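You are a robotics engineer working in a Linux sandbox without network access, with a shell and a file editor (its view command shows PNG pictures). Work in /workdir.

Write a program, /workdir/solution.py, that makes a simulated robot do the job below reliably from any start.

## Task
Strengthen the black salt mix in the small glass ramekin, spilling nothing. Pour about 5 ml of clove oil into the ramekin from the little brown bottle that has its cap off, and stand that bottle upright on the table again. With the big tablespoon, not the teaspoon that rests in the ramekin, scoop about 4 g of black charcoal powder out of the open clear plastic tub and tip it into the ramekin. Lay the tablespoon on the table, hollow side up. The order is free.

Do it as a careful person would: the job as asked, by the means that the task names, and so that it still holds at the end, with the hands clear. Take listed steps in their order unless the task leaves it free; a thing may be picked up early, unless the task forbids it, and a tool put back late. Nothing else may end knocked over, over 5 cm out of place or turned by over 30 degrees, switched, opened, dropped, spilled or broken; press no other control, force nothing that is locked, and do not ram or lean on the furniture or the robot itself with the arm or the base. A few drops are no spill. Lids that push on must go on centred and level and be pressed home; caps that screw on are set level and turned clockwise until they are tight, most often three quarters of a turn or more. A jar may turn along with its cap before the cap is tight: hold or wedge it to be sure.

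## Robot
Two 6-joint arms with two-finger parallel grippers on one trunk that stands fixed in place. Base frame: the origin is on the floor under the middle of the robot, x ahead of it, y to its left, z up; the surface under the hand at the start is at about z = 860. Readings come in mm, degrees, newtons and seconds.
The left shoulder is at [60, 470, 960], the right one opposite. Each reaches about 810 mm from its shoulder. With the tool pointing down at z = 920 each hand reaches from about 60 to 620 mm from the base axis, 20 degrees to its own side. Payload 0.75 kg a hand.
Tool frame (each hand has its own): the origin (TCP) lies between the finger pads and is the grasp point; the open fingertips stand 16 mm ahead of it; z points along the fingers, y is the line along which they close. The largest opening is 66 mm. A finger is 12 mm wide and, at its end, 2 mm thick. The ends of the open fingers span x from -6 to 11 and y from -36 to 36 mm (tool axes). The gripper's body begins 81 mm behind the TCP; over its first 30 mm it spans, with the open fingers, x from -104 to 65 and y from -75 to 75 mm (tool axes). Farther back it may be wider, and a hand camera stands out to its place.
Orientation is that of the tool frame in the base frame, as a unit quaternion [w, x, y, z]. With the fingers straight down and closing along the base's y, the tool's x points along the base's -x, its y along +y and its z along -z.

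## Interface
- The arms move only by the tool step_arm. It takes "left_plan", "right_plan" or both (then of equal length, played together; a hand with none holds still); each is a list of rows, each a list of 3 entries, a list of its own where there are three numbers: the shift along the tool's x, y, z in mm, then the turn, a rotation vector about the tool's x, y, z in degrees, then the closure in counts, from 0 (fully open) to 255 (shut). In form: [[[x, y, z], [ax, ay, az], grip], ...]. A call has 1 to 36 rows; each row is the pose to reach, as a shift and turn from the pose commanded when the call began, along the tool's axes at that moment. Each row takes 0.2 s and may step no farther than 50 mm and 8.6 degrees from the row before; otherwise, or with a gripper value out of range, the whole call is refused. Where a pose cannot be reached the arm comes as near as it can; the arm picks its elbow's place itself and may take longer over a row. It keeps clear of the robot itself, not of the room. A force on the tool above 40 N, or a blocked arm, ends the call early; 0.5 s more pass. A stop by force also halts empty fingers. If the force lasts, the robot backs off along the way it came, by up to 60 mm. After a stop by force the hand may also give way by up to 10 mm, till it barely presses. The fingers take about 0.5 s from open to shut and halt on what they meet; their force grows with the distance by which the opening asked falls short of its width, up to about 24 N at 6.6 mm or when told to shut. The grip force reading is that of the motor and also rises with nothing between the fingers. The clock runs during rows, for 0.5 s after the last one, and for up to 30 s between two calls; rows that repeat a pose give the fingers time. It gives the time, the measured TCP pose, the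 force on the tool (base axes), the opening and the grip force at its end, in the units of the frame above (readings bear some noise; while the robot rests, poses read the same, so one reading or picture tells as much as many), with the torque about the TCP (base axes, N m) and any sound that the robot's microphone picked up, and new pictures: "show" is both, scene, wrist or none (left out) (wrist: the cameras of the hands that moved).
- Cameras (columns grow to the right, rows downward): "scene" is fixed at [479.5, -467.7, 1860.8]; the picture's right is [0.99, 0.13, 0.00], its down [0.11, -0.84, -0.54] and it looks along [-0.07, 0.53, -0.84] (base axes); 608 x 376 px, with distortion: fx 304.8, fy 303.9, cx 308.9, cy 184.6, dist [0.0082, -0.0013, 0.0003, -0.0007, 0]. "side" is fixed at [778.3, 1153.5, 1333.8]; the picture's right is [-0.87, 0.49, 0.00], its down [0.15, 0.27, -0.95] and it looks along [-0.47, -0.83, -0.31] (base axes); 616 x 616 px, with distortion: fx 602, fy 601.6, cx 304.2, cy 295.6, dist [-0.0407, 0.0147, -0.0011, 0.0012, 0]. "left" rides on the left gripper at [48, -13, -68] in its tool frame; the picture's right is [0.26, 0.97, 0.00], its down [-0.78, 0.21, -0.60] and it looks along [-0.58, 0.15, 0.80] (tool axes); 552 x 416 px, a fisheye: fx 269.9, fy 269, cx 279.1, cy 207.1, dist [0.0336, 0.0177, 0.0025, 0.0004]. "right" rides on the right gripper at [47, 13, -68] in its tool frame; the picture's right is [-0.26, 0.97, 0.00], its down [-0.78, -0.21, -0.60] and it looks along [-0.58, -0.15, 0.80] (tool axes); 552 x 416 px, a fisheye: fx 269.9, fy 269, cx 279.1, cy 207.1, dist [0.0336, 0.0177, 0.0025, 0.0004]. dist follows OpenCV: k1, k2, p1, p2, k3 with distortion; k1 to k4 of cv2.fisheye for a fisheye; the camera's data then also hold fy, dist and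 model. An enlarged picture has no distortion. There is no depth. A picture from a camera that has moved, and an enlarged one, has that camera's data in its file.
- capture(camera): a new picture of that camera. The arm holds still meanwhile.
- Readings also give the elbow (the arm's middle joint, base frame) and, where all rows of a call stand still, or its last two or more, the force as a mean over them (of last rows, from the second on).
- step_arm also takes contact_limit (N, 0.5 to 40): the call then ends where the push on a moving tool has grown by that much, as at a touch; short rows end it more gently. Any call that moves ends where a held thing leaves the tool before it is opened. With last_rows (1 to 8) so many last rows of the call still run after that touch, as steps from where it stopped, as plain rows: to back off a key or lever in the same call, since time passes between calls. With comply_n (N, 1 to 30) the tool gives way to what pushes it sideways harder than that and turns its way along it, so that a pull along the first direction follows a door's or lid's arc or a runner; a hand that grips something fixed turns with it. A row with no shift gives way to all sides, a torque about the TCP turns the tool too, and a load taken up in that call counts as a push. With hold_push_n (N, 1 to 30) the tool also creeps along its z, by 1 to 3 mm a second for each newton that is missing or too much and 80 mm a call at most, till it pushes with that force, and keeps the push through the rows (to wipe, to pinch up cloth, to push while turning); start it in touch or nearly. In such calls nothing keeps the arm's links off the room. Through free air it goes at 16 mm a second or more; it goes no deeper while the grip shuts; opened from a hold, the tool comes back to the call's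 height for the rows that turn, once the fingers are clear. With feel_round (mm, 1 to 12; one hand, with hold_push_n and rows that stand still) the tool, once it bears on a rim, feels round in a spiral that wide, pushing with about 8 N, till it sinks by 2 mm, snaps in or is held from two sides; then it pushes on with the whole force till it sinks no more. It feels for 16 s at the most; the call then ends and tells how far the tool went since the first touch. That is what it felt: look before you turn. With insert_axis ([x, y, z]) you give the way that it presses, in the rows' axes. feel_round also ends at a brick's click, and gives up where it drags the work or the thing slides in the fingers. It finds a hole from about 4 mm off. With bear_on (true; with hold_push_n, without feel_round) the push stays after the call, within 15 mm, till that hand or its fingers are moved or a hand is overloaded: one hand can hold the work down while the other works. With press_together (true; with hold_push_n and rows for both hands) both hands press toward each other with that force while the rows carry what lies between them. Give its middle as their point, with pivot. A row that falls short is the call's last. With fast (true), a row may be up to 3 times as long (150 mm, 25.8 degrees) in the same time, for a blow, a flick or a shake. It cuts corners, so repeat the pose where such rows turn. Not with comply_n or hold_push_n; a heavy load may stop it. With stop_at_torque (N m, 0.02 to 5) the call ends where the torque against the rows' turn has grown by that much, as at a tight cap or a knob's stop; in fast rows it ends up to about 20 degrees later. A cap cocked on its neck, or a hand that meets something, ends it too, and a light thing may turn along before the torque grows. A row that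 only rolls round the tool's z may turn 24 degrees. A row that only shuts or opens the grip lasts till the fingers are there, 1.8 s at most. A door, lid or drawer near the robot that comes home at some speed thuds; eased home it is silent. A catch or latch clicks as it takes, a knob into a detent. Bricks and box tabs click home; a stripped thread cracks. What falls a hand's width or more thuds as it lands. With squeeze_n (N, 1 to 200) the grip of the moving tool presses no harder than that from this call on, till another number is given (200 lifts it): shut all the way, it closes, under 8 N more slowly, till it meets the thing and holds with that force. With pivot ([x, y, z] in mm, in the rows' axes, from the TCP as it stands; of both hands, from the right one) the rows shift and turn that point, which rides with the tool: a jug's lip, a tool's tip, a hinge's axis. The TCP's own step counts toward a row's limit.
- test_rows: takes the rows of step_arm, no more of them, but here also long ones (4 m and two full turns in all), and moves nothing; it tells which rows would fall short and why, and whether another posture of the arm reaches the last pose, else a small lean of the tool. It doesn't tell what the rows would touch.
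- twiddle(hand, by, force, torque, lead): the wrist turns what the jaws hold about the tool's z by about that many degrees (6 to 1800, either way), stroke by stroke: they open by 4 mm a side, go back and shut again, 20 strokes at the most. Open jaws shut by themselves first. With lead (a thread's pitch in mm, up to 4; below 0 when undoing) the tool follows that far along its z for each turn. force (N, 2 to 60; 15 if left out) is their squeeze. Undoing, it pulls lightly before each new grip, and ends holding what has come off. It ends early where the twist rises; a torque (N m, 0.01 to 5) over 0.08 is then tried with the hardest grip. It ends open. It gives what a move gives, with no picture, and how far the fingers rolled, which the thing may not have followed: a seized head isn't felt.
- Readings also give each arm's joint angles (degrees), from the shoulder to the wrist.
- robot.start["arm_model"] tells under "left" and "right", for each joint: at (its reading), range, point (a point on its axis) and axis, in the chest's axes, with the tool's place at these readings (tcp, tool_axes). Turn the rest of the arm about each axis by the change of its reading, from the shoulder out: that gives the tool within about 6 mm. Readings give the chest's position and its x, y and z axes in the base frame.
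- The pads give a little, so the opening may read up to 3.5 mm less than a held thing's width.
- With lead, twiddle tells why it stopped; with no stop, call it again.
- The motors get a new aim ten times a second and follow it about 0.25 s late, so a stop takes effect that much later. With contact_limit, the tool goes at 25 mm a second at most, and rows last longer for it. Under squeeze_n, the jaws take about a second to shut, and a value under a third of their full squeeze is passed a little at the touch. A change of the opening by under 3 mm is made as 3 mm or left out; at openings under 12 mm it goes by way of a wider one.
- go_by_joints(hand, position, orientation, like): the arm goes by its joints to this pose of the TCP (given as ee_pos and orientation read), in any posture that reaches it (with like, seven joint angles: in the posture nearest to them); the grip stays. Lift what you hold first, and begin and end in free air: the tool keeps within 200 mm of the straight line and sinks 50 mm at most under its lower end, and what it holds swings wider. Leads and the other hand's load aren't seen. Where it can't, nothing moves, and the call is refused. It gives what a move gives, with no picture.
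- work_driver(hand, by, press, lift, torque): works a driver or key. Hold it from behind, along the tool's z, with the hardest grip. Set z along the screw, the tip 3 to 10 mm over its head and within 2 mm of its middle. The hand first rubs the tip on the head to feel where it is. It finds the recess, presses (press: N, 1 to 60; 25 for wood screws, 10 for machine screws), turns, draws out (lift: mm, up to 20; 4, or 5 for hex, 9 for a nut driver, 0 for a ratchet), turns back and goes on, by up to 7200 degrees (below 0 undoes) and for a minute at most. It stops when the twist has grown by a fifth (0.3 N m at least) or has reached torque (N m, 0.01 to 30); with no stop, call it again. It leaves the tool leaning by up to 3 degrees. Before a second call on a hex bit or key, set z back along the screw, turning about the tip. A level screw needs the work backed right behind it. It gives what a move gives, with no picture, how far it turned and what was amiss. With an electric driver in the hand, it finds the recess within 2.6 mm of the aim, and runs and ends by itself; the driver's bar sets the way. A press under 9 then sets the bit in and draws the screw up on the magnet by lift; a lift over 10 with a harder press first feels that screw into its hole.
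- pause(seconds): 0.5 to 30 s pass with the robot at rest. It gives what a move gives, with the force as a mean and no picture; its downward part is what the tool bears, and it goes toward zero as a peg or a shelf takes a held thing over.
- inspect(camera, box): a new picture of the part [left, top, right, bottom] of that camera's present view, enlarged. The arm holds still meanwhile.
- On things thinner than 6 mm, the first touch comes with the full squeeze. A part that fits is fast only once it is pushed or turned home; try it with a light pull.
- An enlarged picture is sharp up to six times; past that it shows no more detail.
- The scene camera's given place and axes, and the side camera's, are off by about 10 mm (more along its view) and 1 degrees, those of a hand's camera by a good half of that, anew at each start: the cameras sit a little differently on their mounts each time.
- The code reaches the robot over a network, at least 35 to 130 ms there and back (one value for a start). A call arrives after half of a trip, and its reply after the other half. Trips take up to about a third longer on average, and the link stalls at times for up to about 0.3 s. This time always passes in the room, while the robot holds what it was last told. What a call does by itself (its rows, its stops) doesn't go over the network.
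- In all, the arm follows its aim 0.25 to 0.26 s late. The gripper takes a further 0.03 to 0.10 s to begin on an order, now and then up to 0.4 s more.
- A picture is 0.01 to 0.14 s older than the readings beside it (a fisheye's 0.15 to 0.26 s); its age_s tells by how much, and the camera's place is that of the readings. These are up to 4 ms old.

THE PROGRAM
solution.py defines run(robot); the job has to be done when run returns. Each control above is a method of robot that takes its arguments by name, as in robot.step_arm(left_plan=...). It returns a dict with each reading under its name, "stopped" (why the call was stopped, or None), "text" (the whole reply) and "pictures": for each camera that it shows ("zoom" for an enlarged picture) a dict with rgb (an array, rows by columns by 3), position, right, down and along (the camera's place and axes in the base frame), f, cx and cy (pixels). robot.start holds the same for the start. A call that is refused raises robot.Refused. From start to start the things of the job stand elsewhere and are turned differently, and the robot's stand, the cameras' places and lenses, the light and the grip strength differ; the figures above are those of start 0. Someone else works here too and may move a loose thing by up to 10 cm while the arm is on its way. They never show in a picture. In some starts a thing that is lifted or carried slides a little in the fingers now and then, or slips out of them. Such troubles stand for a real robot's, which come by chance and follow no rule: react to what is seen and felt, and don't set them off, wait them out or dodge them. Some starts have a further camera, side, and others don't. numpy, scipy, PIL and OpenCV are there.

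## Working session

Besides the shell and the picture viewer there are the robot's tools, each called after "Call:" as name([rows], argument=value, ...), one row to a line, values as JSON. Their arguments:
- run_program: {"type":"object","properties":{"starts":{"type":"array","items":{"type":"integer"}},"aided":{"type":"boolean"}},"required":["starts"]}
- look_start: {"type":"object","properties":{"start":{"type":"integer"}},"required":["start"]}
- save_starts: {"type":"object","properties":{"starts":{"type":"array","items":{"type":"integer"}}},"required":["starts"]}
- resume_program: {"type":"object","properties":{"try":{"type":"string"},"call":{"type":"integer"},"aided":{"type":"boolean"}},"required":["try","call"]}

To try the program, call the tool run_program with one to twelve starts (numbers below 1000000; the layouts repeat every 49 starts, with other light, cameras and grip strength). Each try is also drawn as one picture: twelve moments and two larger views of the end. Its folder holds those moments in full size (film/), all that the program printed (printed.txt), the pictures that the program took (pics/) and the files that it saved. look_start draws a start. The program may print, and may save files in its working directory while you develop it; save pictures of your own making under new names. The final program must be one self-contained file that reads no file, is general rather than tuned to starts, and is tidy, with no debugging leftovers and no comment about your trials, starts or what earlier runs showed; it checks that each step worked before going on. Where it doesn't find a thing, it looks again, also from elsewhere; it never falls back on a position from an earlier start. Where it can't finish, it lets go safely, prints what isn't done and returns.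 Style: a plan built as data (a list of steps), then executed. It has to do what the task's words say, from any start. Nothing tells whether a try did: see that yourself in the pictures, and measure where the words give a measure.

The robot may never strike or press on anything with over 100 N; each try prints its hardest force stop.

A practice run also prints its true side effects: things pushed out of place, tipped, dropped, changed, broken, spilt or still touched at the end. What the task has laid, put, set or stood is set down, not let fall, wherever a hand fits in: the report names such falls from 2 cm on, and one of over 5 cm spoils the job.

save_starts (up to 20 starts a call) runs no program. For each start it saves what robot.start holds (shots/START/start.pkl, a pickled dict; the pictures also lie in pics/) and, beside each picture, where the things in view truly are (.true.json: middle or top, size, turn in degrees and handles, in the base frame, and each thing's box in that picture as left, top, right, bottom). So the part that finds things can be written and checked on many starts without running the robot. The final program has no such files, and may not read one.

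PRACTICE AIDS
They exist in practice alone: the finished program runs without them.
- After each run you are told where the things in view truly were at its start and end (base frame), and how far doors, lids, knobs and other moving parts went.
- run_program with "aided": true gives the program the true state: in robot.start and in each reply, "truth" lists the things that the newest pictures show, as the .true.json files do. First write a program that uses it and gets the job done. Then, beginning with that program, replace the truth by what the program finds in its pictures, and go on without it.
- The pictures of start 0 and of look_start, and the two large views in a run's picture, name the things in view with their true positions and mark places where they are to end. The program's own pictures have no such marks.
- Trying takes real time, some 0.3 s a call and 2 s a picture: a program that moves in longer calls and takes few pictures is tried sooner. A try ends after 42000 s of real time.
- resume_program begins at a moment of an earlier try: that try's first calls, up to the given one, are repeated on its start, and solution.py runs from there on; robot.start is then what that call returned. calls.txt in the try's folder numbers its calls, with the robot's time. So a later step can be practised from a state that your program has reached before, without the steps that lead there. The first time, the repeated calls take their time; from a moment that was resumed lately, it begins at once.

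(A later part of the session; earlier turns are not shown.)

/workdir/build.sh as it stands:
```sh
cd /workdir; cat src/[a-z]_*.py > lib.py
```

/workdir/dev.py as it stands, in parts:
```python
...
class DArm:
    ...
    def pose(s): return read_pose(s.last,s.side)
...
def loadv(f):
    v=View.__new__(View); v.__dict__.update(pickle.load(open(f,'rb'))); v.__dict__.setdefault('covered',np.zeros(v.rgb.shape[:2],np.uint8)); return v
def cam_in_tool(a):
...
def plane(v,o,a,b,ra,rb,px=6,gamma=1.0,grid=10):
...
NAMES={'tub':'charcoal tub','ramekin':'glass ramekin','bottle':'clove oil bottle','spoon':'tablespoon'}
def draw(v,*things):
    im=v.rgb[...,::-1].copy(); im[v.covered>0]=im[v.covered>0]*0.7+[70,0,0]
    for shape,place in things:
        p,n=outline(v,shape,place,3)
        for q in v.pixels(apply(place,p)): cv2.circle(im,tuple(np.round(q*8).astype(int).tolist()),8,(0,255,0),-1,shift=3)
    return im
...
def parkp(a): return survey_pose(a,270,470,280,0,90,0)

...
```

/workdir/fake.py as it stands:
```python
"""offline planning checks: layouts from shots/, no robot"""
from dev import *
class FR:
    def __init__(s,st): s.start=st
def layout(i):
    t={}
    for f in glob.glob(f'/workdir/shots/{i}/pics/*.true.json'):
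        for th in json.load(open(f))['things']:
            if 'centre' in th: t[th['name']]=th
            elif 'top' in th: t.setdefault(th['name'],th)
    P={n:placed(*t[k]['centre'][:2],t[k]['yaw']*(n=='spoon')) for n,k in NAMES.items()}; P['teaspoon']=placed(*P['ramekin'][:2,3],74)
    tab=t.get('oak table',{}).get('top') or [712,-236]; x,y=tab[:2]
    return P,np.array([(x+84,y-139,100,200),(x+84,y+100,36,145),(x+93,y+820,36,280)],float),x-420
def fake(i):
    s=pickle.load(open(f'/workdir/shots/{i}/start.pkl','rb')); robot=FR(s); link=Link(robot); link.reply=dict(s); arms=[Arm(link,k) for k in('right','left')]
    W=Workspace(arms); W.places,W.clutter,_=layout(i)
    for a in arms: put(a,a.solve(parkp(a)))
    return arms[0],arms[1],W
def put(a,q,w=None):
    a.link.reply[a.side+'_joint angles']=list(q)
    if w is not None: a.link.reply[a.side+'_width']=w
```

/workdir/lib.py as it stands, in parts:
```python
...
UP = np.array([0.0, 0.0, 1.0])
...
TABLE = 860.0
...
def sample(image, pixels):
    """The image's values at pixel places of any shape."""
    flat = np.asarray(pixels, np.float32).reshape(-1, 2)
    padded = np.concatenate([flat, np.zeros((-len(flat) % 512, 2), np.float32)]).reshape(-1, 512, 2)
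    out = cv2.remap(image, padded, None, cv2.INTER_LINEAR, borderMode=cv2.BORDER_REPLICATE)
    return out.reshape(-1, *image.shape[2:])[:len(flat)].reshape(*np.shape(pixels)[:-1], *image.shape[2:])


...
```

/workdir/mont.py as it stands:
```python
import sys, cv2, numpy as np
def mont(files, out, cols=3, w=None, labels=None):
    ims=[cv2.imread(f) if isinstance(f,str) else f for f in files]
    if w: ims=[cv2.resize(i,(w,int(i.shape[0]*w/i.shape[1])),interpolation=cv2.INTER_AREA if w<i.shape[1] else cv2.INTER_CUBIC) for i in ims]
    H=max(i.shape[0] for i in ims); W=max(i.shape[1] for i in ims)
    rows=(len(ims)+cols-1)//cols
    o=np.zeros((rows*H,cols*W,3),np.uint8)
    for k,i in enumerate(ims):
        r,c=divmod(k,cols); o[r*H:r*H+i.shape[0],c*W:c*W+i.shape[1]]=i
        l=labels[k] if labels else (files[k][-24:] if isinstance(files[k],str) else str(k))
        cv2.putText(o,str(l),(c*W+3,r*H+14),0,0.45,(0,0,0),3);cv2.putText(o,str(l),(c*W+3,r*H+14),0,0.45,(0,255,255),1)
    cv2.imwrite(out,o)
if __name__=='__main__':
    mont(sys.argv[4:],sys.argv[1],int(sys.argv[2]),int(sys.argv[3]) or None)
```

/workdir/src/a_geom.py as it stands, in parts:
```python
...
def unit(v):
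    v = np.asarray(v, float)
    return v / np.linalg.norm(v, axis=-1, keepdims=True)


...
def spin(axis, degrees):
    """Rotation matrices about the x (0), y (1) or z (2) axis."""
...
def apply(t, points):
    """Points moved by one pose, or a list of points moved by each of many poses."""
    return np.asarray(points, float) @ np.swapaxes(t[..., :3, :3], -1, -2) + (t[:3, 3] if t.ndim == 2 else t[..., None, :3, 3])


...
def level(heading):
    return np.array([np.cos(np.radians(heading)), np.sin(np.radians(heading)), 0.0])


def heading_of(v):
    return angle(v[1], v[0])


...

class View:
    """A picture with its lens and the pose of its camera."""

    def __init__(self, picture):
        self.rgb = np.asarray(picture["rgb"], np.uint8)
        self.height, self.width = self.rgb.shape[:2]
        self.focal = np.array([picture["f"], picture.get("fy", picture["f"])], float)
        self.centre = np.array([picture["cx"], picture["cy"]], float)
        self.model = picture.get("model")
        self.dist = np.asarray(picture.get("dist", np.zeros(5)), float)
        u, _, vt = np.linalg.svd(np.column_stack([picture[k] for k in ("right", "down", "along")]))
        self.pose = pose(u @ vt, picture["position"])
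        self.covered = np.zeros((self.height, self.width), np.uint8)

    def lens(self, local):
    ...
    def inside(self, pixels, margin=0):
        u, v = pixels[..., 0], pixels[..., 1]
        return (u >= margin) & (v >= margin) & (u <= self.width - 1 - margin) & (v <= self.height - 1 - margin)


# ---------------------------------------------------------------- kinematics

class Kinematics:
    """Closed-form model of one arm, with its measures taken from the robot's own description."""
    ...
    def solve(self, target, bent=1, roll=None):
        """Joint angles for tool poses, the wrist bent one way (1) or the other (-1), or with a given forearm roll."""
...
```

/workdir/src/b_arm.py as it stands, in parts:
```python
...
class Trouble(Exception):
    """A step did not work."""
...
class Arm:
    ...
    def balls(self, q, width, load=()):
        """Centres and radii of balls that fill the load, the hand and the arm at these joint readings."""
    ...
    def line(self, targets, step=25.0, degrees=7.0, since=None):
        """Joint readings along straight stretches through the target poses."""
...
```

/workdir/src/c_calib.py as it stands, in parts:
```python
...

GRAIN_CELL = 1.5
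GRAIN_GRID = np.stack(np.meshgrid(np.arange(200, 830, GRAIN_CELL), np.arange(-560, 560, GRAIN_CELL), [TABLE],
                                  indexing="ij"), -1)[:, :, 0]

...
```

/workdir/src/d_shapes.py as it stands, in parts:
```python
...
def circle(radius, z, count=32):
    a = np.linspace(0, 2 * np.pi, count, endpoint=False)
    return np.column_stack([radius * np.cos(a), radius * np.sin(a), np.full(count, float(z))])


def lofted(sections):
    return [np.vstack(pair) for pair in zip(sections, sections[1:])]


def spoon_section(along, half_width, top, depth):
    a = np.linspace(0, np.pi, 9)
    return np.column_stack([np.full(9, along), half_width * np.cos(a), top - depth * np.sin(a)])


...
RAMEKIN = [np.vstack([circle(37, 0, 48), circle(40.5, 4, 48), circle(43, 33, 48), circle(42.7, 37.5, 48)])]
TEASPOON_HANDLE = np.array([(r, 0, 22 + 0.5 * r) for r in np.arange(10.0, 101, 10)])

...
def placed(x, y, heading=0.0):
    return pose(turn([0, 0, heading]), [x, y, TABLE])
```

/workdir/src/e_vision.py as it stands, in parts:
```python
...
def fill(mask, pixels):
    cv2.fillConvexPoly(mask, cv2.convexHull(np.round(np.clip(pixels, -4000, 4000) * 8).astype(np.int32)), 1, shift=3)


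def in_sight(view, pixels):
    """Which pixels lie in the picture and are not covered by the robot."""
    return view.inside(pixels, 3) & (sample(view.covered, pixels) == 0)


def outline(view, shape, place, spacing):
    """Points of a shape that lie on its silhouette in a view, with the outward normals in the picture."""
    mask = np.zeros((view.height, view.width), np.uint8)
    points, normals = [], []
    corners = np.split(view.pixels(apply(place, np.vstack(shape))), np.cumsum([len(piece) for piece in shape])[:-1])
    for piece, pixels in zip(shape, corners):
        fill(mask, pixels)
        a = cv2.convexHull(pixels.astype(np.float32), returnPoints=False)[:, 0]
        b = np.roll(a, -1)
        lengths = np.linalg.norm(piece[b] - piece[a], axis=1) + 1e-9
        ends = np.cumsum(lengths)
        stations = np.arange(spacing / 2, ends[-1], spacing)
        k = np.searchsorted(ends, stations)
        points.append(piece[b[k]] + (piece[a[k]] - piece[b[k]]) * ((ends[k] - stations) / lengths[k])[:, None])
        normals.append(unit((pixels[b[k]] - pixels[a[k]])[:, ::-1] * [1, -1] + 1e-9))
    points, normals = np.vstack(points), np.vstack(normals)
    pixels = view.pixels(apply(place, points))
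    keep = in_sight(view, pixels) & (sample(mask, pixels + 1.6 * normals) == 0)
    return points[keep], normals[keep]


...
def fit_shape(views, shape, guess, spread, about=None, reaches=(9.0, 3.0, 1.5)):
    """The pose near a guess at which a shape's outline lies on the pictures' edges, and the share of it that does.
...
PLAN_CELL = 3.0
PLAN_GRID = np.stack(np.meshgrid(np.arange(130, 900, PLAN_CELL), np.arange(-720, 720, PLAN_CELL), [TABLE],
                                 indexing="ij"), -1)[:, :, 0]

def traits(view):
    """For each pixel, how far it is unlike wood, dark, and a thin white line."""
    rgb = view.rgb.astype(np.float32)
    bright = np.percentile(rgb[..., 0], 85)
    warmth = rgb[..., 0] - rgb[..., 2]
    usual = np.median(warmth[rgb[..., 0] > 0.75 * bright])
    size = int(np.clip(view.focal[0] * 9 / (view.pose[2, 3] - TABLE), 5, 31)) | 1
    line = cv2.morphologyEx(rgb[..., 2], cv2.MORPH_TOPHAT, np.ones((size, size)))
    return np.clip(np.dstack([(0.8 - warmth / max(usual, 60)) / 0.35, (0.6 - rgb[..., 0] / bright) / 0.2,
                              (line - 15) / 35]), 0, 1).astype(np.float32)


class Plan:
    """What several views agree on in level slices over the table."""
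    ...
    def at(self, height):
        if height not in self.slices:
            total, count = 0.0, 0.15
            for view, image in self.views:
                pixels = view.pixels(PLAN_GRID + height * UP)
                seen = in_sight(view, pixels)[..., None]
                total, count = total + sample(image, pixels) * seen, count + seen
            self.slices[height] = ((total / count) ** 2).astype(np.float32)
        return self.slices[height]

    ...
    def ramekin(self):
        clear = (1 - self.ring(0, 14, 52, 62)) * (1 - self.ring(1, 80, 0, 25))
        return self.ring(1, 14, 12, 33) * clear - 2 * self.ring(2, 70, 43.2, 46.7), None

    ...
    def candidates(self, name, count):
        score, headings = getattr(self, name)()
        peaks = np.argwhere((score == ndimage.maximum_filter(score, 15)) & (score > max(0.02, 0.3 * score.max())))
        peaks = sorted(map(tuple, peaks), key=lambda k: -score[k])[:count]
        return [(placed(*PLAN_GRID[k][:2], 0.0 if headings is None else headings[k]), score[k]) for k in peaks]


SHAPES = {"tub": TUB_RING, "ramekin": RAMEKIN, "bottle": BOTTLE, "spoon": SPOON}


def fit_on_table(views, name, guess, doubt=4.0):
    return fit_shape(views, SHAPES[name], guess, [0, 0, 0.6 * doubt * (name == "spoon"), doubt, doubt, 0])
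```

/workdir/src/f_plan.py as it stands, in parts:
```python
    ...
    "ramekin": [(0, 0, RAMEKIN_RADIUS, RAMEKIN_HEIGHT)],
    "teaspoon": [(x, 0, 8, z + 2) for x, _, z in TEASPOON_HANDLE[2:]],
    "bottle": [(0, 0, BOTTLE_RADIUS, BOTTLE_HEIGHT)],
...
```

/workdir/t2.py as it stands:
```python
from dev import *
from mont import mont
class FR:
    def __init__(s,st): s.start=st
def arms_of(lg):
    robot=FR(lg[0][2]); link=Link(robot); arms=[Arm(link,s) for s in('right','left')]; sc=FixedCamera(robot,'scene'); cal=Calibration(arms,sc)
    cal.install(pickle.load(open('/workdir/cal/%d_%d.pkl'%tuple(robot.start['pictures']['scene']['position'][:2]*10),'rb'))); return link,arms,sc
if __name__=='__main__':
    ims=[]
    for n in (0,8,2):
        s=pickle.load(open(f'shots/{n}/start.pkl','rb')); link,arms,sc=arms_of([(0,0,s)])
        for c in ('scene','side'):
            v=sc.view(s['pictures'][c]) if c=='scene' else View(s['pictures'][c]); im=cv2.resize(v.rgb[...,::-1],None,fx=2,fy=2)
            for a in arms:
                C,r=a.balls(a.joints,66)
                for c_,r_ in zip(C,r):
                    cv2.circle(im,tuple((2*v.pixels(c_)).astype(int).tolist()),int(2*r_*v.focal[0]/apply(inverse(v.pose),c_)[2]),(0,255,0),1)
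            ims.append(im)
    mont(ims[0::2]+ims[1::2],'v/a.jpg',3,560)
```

View /workdir/v/a.jpg

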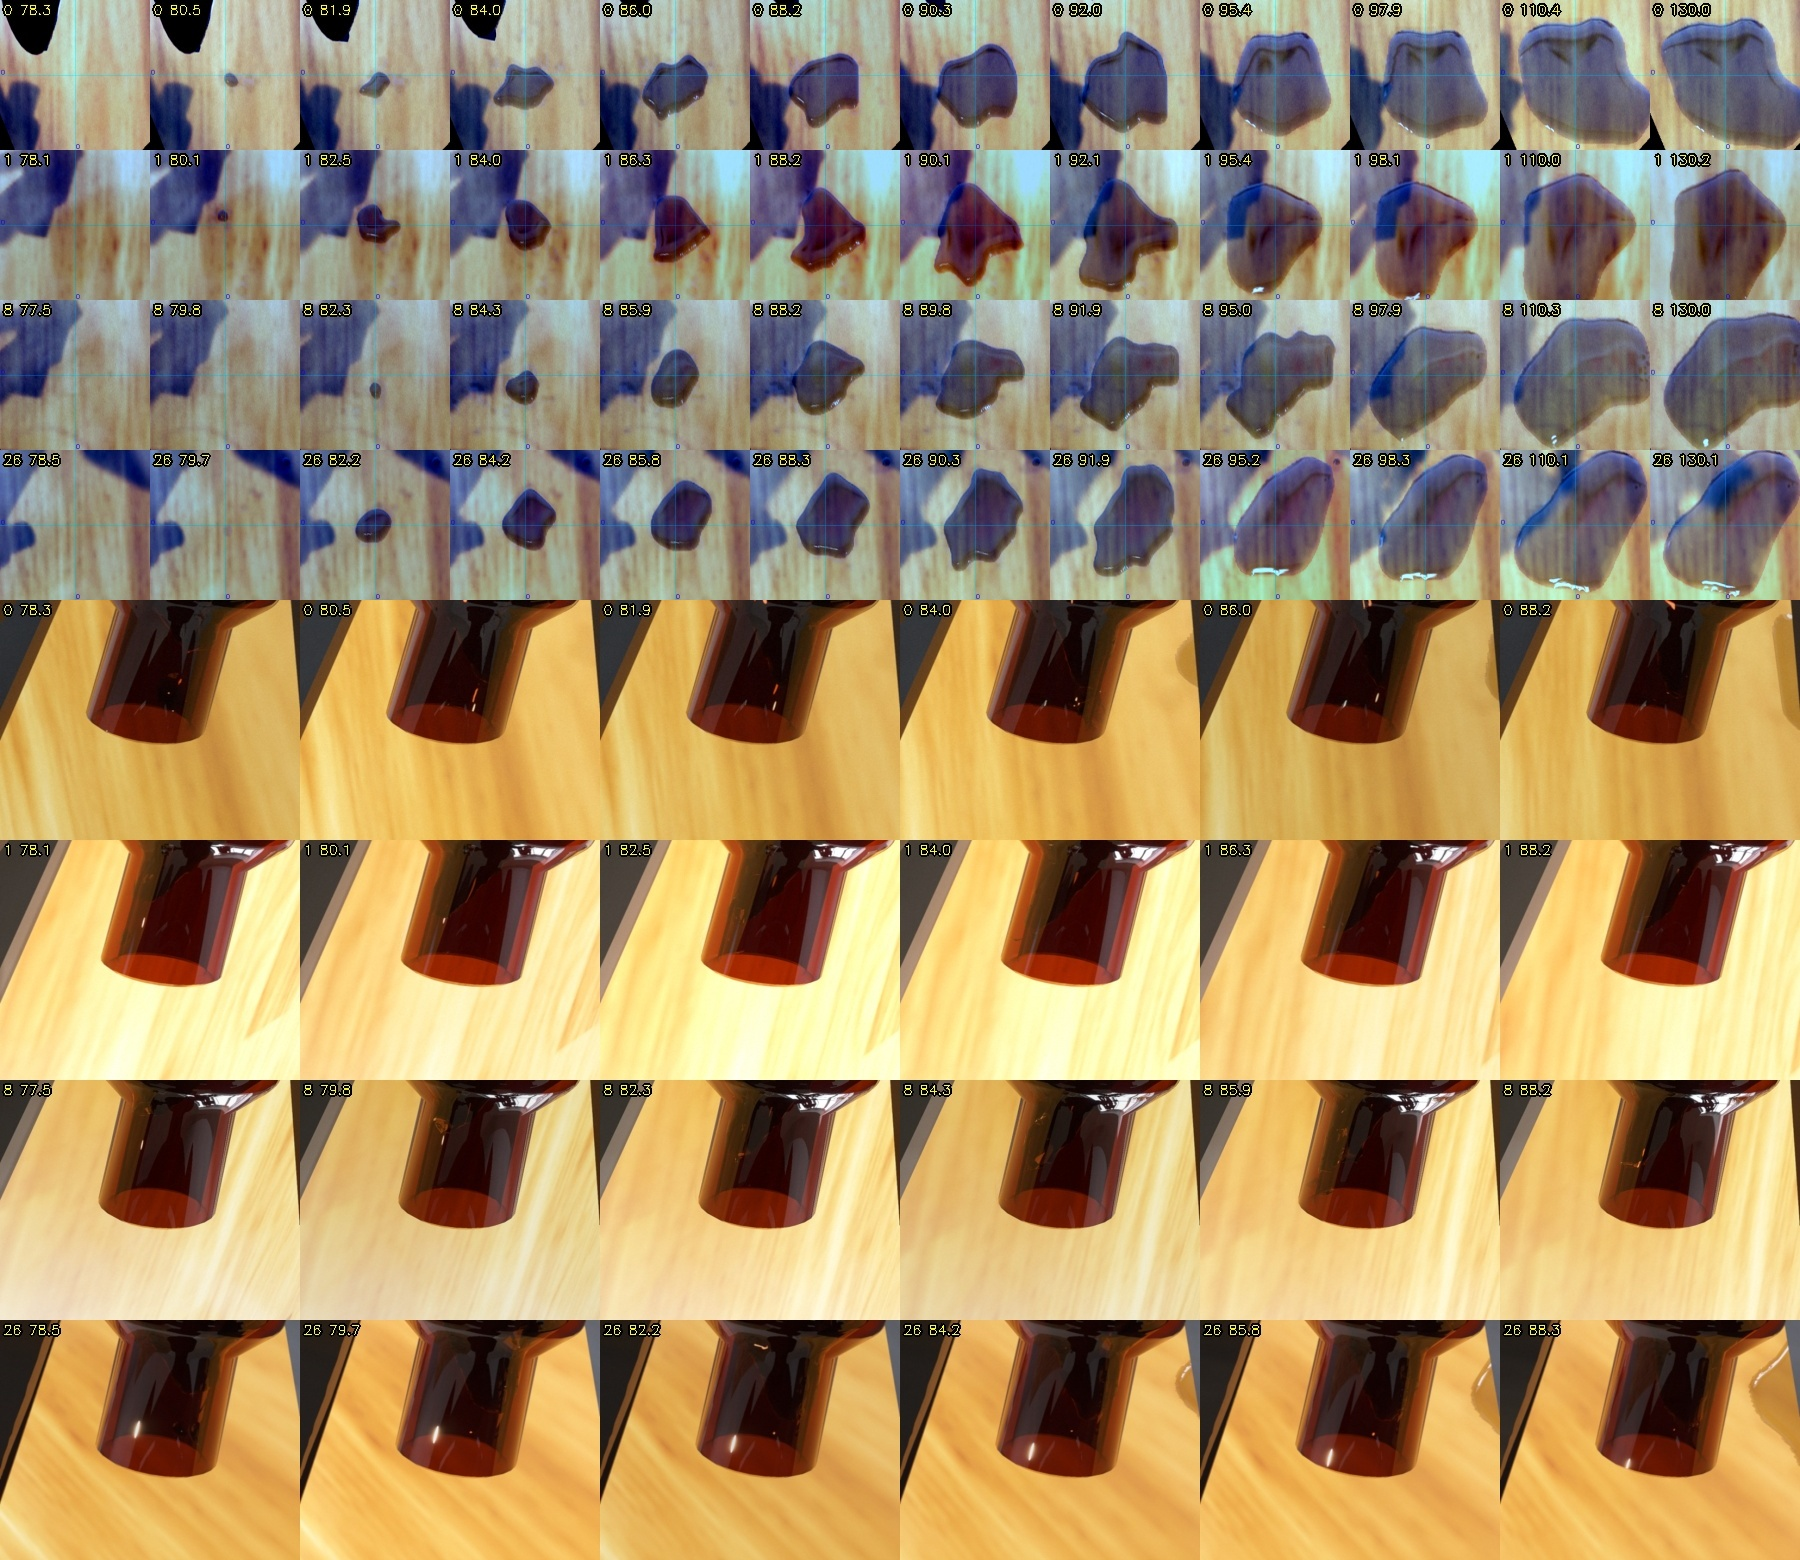

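```bash
cd /workdir; cat > t3.py <<'EOF'
from dev import *
from mont import mont
ims=[]; c=np.array([500,93,860.]); a=level(74); b=level(164)
for f in ('Ksidez','Kside'):
    v=loadv(f'runs/007_start14/{f}.view'); print(heading_of(c-v.pose[:3,3])); ims.append(plane(v,c,a,UP,(-55,115),(-5,95),4.5,0.7))
v=loadv('runs/007_start14/sc_K.view'); ims.append(plane(v,c+18*UP,a,b,(-55,115),(-50,50),4.5,0.7)); ims.append(plane(v,c,a,UP,(-55,115),(-5,95),4.5,0.7))
for s,c in ((8,[500,54,860.]),(2,[283,0,860.])):
    v=loadv(f'runs/008_start{s}/sc_K.view'); ims.append(plane(v,c+18*UP,a,b,(-55,115),(-50,50),4.5,0.7)); print(v.rgb.shape)
mont(ims,'v/a.jpg',2)
EOF
python t3.py
```

```text
-5.481955941149759
-5.48236685688408
(378, 608, 3)
(378, 608, 3)
```

View /workdir/v/a.jpg

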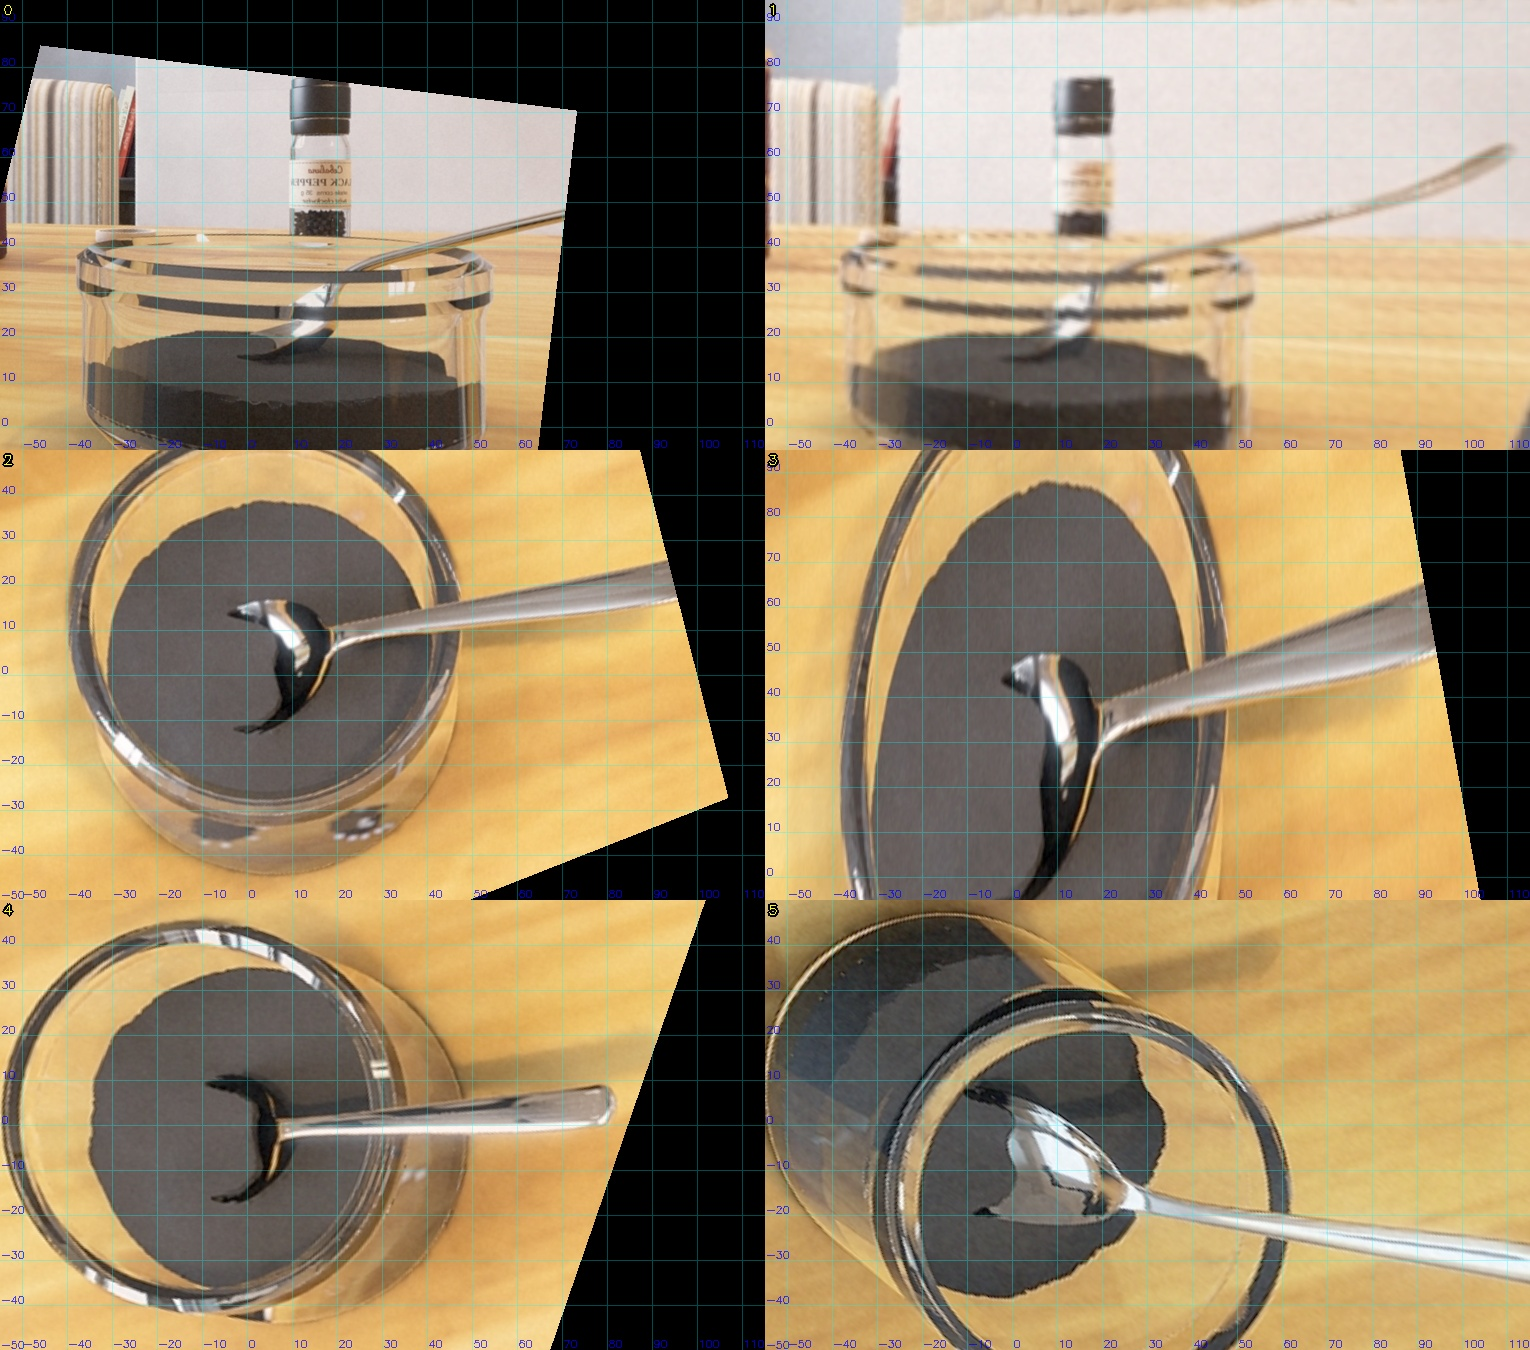

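```bash
cd /workdir && python - <<'EOF'
s=open('src/a_geom.py').read()
s=s.replace("        self.covered = np.zeros((self.height, self.width), np.uint8)\n","        self.free = np.full((self.height // COVER_CELL + 1, self.width // COVER_CELL + 1), np.inf)\n")
s=s.replace("class View:","COVER_CELL = 4\n\n\nclass View:")
s=s.replace('''

# ---------------------------------------------------------------- kinematics''','''
    def cover(self, centres, radii):
        """Notes how far the camera sees in each direction before one of these balls is in the way."""
        away = centres - self.pose[:3, 3]
        far = np.linalg.norm(away, axis=1)
        keep = far > radii + 15
        rays = self.rays((np.indices(self.free.shape)[::-1].transpose(1, 2, 0) + 0.5) * COVER_CELL)
        hit = rays @ away[keep].T > np.sqrt(far[keep] ** 2 - (radii[keep] + 1) ** 2)
        self.free = np.minimum(self.free, np.where(hit, far[keep], np.inf).min(-1))

    def sees(self, points):
        """Pixels of points, and which of them lie in the picture uncovered."""
        pixels = self.pixels(points)
        cell = (np.clip(pixels, 0, [self.width - 1, self.height - 1]) / COVER_CELL).astype(int)
        far = np.linalg.norm(points - self.pose[:3, 3], axis=-1)
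        return pixels, self.inside(pixels, 3) & (far < self.free[cell[..., 1], cell[..., 0]])


# ---------------------------------------------------------------- kinematics''')
open('src/a_geom.py','w').write(s)

s=open('src/d_shapes.py').read()
s=s.replace("TEASPOON_HANDLE = np.array([(r, 0, 22 + 0.5 * r) for r in np.arange(10.0, 101, 10)])","""
# The teaspoon's handle, x outwards from the ramekin's middle, in the same terms as the tablespoon.
TEASPOON_PROFILE = np.array([(14, 2.2, 34, 2), (29, 2.4, 39, 2), (44, 3.0, 43, 2), (58, 3.6, 46.5, 2), (72, 4.2, 50.5, 2),
                             (87, 4.7, 56, 2), (102, 4.6, 63, 2)])
TEASPOON = lofted([spoon_section(*row) for row in TEASPOON_PROFILE[2:]])""")
open('src/d_shapes.py','w').write(s)
s=open('src/f_plan.py').read()
s=s.replace('[(x, 0, 8, z + 2) for x, _, z in TEASPOON_HANDLE[2:]]','[(x, 0, 7, top + 1) for x, _, top, _ in TEASPOON_PROFILE]')
open('src/f_plan.py','w').write(s)

s=open('src/e_vision.py').read()
i=s.index('def in_sight'); j=s.index('def outline'); s=s[:i]+s[j:]
s=s.replace('''    pixels = view.pixels(apply(place, points))
    keep = in_sight(view, pixels) & (sample(mask, pixels + 1.6 * normals) == 0)
''','''    pixels, keep = view.sees(apply(place, points))
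    keep &= sample(mask, pixels + 1.6 * normals) == 0
''').replace('''                pixels = view.pixels(PLAN_GRID + height * UP)
                seen = in_sight(view, pixels)[..., None]
                total, count = total + sample(image, pixels) * seen, count + seen
''','''                pixels, seen = view.sees(PLAN_GRID + height * UP)
                total, count = total + sample(image, pixels) * seen[..., None], count + seen[..., None]
''')
s=s.replace('''

SHAPES = {''','''
    def teaspoon_headings(self, ramekin):
        """The likeliest headings of a handle that sticks out of the ramekin."""
        headings = np.arange(0, 360, 2)
        points = ramekin[:3, 3] + (TEASPOON_PROFILE[3:, :3] * [0.96, 0, 1]) @ spin(2, -headings)
        total, count = 0.0, 0.3
        for view, image in self.views:
            pixels, seen = view.sees(points)
            total, count = total + sample(image[..., 0], pixels) * seen, count + seen
        score = ndimage.white_tophat((total / count).mean(1), 11, mode="wrap")
        peaks = np.flatnonzero(score == ndimage.maximum_filter1d(score, 9, mode="wrap"))
        return headings[peaks[np.argsort(-score[peaks])[:3]]]

    def table_and_clutter(self):
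        """The table's outline, and posts (x, y, radius, height) wherever the views agree that something stands on it."""
        grid = np.stack(np.meshgrid(np.arange(130, 1250, 10.0), np.arange(-1100, 1100, 10.0), [TABLE], indexing="ij"), -1)[:, :, 0]

        def agreed(height, table=None):
            total, count = 0.0, 0.5
            for view, image in self.views:
                pixels, seen = view.sees(grid + height * UP)
                unlike = sample(image[..., 0], pixels)
                if table is not None:
                    eye = view.pose[:3, 3]
                    behind = eye + (grid - eye) * (eye[2] - TABLE) / max(eye[2] - TABLE - height, 1)
                    seen &= sample(np.pad(table, 1), (behind - grid[0, 0])[..., 1::-1] / 10 + 1) > 0
                total, count = total + (1 - unlike if table is None else unlike) * seen, count + seen
            return total / count

        parts, count = ndimage.label(ndimage.binary_opening(agreed(0) > 0.6, iterations=2))
        if not count:
            raise Trouble("the table is not to be seen")
        wood = parts == 1 + np.argmax(np.bincount(parts.ravel())[1:])
        table = np.zeros(wood.shape, np.uint8)
        fill(table, np.argwhere(wood)[:, ::-1])
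        table = cv2.erode(table, np.ones((5, 5)))
        tops = np.max([(agreed(height, table) > 0.7) * top for height, top in ((10, 50), (50, 90), (90, 300))], 0) * table
        edge = (tops > ndimage.minimum_filter(tops, 3)) | (np.indices(tops.shape) % 2 == 0).all(0)
        keep = edge & (tops > 0) & (grid[..., 0] < 920)
        return cv2.convexHull(grid[wood][:, :2].astype(np.float32)), np.c_[grid[keep][:, :2], np.full(keep.sum(), 14.0), tops[keep]]


SHAPES = {"teaspoon": TEASPOON, ''')
open('src/e_vision.py','w').write(s)
s=open('dev.py').read()
s=s.replace("v.__dict__.setdefault('covered',np.zeros(v.rgb.shape[:2],np.uint8))","v.__dict__.setdefault('free',np.full((v.height//4+1,v.width//4+1),np.inf))")
s=s.replace("im=v.rgb[...,::-1].copy(); im[v.covered>0]=im[v.covered>0]*0.7+[70,0,0]","im=v.rgb[...,::-1].copy(); c=np.kron(np.isfinite(v.free),np.ones((4,4)))[:v.height,:v.width]>0; im[c]=im[c]*0.8+[50,0,0]")
open('dev.py','w').write(s)
EOF
sh build.sh; cat > t3.py <<'EOF'
from t2 import *
from fake import layout
import time
ims=[]
for n in (0,1,2,8,13,26):
    s=pickle.load(open(f'shots/{n}/start.pkl','rb')); link,arms,sc=arms_of([(0,0,s)]); V=[loadv(f) for f in sorted(glob.glob(f'runs/008_start{n}/sv*.view'))]; t=time.time()
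    for v in V:
        for a in arms: v.cover(*a.balls(v.joints if v.side==a.side else a.solve(parkp(a)),66))
    t1=time.time(); P=Plan(V); hull,posts=P.table_and_clutter(); tr,cl,ex=layout(n); t2=time.time()
    im=np.full((800,600,3),255,np.uint8); px=lambda p:(int(p[0]/2),int(400-p[1]/2))
    cv2.polylines(im,[np.array([px(p) for p in hull[:,0]])],True,(0,128,255),2)
    for p in posts: cv2.circle(im,px(p),5,{50:(0,200,0),90:(255,0,0),300:(0,0,200)}[int(p[3])],-1)
    for p in cl: cv2.circle(im,px(p),int(p[2]/2),(0,0,0),1)
    for k,p in tr.items(): cv2.putText(im,k,px(p[:2,3]),0,0.5,(0,0,0))
    ims.append(im); out=[]
    for name in NAMES:
        for c,sc_ in P.candidates(name,3):
            near=sorted([v for v in V if v.sees(c[:3,3]+20*UP)[1]],key=lambda v:np.linalg.norm(v.pose[:3,3]-c[:3,3])/v.focal[0])[:4]
            F,su=fit_on_table(near,name,c); out.append('%s %.2f s%.2f d%.0f'%(name[0],sc_,su,np.linalg.norm(F[:2,3]-tr[name][:2,3])))
            if name=='ramekin' and np.linalg.norm(F[:2,3]-tr[name][:2,3])<10:
                for h in P.teaspoon_headings(F):
                    G,su=fit_shape(near,TEASPOON,placed(*F[:2,3],h),[0,1,3,2,2,0]); out.append('[%d %.2f]'%(heading_of(G[:3,0]),su))
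    print(n,'%.1f %.1f %.1f'%(t1-t,t2-t1,time.time()-t2),len(posts),' | '.join(out))
mont(ims,'v/a.jpg',6,300)
EOF
OMP_NUM_THREADS=1 python t3.py
```

```text
0 0.1 0.3 2.4 319 t 0.57 s0.70 d7 | r 0.55 s0.48 d7 | [75 0.68] | [110 0.12] | [-101 0.17] | r 0.32 s0.36 d437 | r 0.31 s0.18 d332 | b 0.66 s0.66 d5 | b 0.25 s0.28 d866 | b 0.21 s0.55 d364 | s 0.73 s0.67 d8
1 0.1 0.3 2.5 421 t 0.57 s0.74 d6 | r 0.43 s0.56 d5 | [73 0.68] | [-133 0.18] | [-105 0.17] | r 0.30 s0.31 d722 | r 0.29 s0.33 d501 | b 0.64 s0.65 d2 | b 0.24 s0.25 d738 | b 0.21 s0.26 d306 | s 0.66 s0.68 d8 | s 0.24 s0.12 d393 | s 0.23 s0.10 d488
2 0.1 0.3 2.4 357 t 0.82 s0.71 d4 | r 0.45 s0.53 d4 | [73 0.65] | [114 0.18] | [-57 0.14] | r 0.35 s0.21 d169 | r 0.34 s0.22 d389 | b 0.44 s0.60 d4 | b 0.22 s0.57 d749 | b 0.15 s0.19 d690 | s 0.66 s0.58 d5
8 0.1 0.3 2.5 223 t 0.59 s0.70 d2 | t 0.18 s0.12 d887 | r 0.63 s0.52 d2 | [75 0.64] | [-109 0.17] | [111 0.17] | r 0.44 s0.27 d223 | r 0.36 s0.35 d335 | b 0.60 s0.61 d1 | s 0.44 s0.29 d1081 | s 0.43 s0.25 d1079 | s 0.40 s0.64 d2
13 0.1 0.3 2.4 253 t 0.72 s0.70 d2 | r 0.56 s0.54 d2 | [74 0.69] | [23 0.13] | [-97 0.24] | r 0.34 s0.32 d440 | r 0.28 s0.33 d517 | b 0.45 s0.57 d1 | b 0.20 s0.58 d434 | b 0.18 s0.27 d570 | s 0.85 s0.65 d2
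26 0.1 0.3 2.7 262 t 0.36 s0.71 d6 | t 0.11 s0.11 d796 | r 0.67 s0.62 d5 | [74 0.69] | [41 0.22] | [-58 0.12] | r 0.28 s0.32 d488 | r 0.27 s0.33 d673 | b 0.44 s0.62 d6 | b 0.21 s0.28 d521 | b 0.17 s0.24 d415 | s 0.46 s0.66 d8 | s 0.20 s0.32 d1116 | s 0.20 s0.32 d1127
```

View /workdir/v/a.jpg

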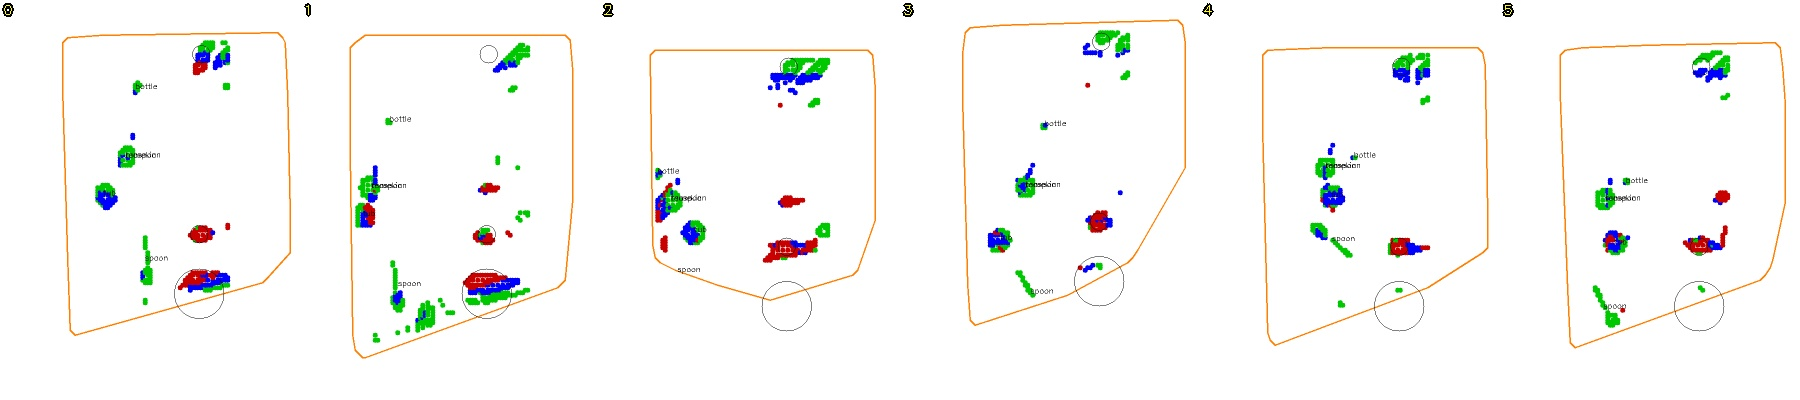

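```bash
cd /workdir && python - <<'EOF'
s=open('src/e_vision.py').read()
s=s.replace('''how far it is unlike wood, dark, and a thin white line."""''','''how far it is unlike wood, dark, a thin white line, and glaring."""''')
s=s.replace("(line - 15) / 35]), 0, 1)","(line - 15) / 35, (rgb[..., 0] / bright - 0.72) / 0.12]), 0, 1)")
i=s.index('    def table_and_clutter'); j=s.index('SHAPES = {')
s=s[:i]+'''    def table(self):
        """The corners of the table's top."""
        wood, count = 0.0, 1.0
        for view, image in self.views:
            pixels, seen = view.sees(ROOM_GRID)
            unlike, dark, _, _ = np.moveaxis(sample(image, pixels), -1, 0)
            wood, count = wood + (1 - unlike) * (1 - dark) * seen, count + seen
        parts, count = ndimage.label(ndimage.binary_opening(wood / count > 0.35, iterations=2))
        if not count:
            raise Trouble("the table is not to be seen")
        top = ROOM_GRID[parts == 1 + np.argmax(np.bincount(parts.ravel())[1:])]
        return cv2.boxPoints(cv2.minAreaRect(top[:, :2].astype(np.float32)))

    def clutter(self, corners):
        """Posts (x, y, radius, height) wherever the views agree that something hides the table."""
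        tops = np.zeros(ROOM_GRID.shape[:2])
        for height, top in ((10, 50), (50, 90), (90, 300)):
            total, count = 0.0, 0.5
            for view, image in self.views:
                pixels, seen = view.sees(ROOM_GRID + height * UP)
                unlike, _, _, glare = np.moveaxis(sample(image, pixels), -1, 0)
                eye = view.pose[:3, 3]
                seen &= inset(eye + (ROOM_GRID - eye) * (eye[2] - TABLE) / max(eye[2] - TABLE - height, 1), corners) > 15
                total, count = total + unlike * (1 - glare) * seen, count + seen
            borne = ndimage.binary_dilation(tops > 0, iterations=3) | (height < 20)
            tops[(total / count > 0.7) & borne & (inset(ROOM_GRID, corners) > 10)] = top
        keep = (tops > ndimage.minimum_filter(tops, 3)) | (np.indices(tops.shape) % 2 == 0).all(0)
        keep &= (tops > 0) & (ROOM_GRID[..., 0] < 900)
        return np.c_[ROOM_GRID[keep][:, :2], np.full(keep.sum(), 14.0), tops[keep]]


def inset(points, corners):
    """How far points lie inside a convex outline."""
    inward = unit(np.roll(corners, -1, 0) - corners)[:, ::-1] * [-1, 1]
    inward *= np.sign(inward[0] @ (corners[2] - corners[0]))
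    return ((points[..., None, :2] - corners) * inward).sum(-1).min(-1)


'''+s[j:]
s=s.replace('''PLAN_GRID = np.stack(np.meshgrid(np.arange(130, 900, PLAN_CELL), np.arange(-720, 720, PLAN_CELL), [TABLE],
                                 indexing="ij"), -1)[:, :, 0]''','''PLAN_GRID = table_grid(130, 900, 720, PLAN_CELL)
ROOM_GRID = table_grid(130, 1250, 1100, 10.0)''')
open('src/e_vision.py','w').write(s)
s=open('src/c_calib.py').read()
s=s.replace('''GRAIN_CELL = 1.5
GRAIN_GRID = np.stack(np.meshgrid(np.arange(200, 830, GRAIN_CELL), np.arange(-560, 560, GRAIN_CELL), [TABLE],
                                  indexing="ij"), -1)[:, :, 0]''','''def table_grid(near, far, aside, cell):
    return np.stack(np.meshgrid(np.arange(near, far, cell), np.arange(-aside, aside, cell), [TABLE], indexing="ij"), -1)[:, :, 0]


GRAIN_CELL = 1.5
GRAIN_GRID = table_grid(200, 830, 560, GRAIN_CELL)''')
open('src/c_calib.py','w').write(s)
EOF
sh build.sh; sed -i 's/hull,posts=P.table_and_clutter()/hull=P.table(); posts=P.clutter(hull)/; s/hull\[:,0\]/hull/; s/for name in NAMES:/for name in []:/' t3.py; OMP_NUM_THREADS=1 python t3.py
```

```text
0 0.1 0.5 0.0 275 
1 0.1 0.5 0.0 386 
2 0.1 0.4 0.0 544 
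8 0.1 0.4 0.0 332 
13 0.1 0.5 0.0 365 
26 0.1 0.4 0.0 309 
```

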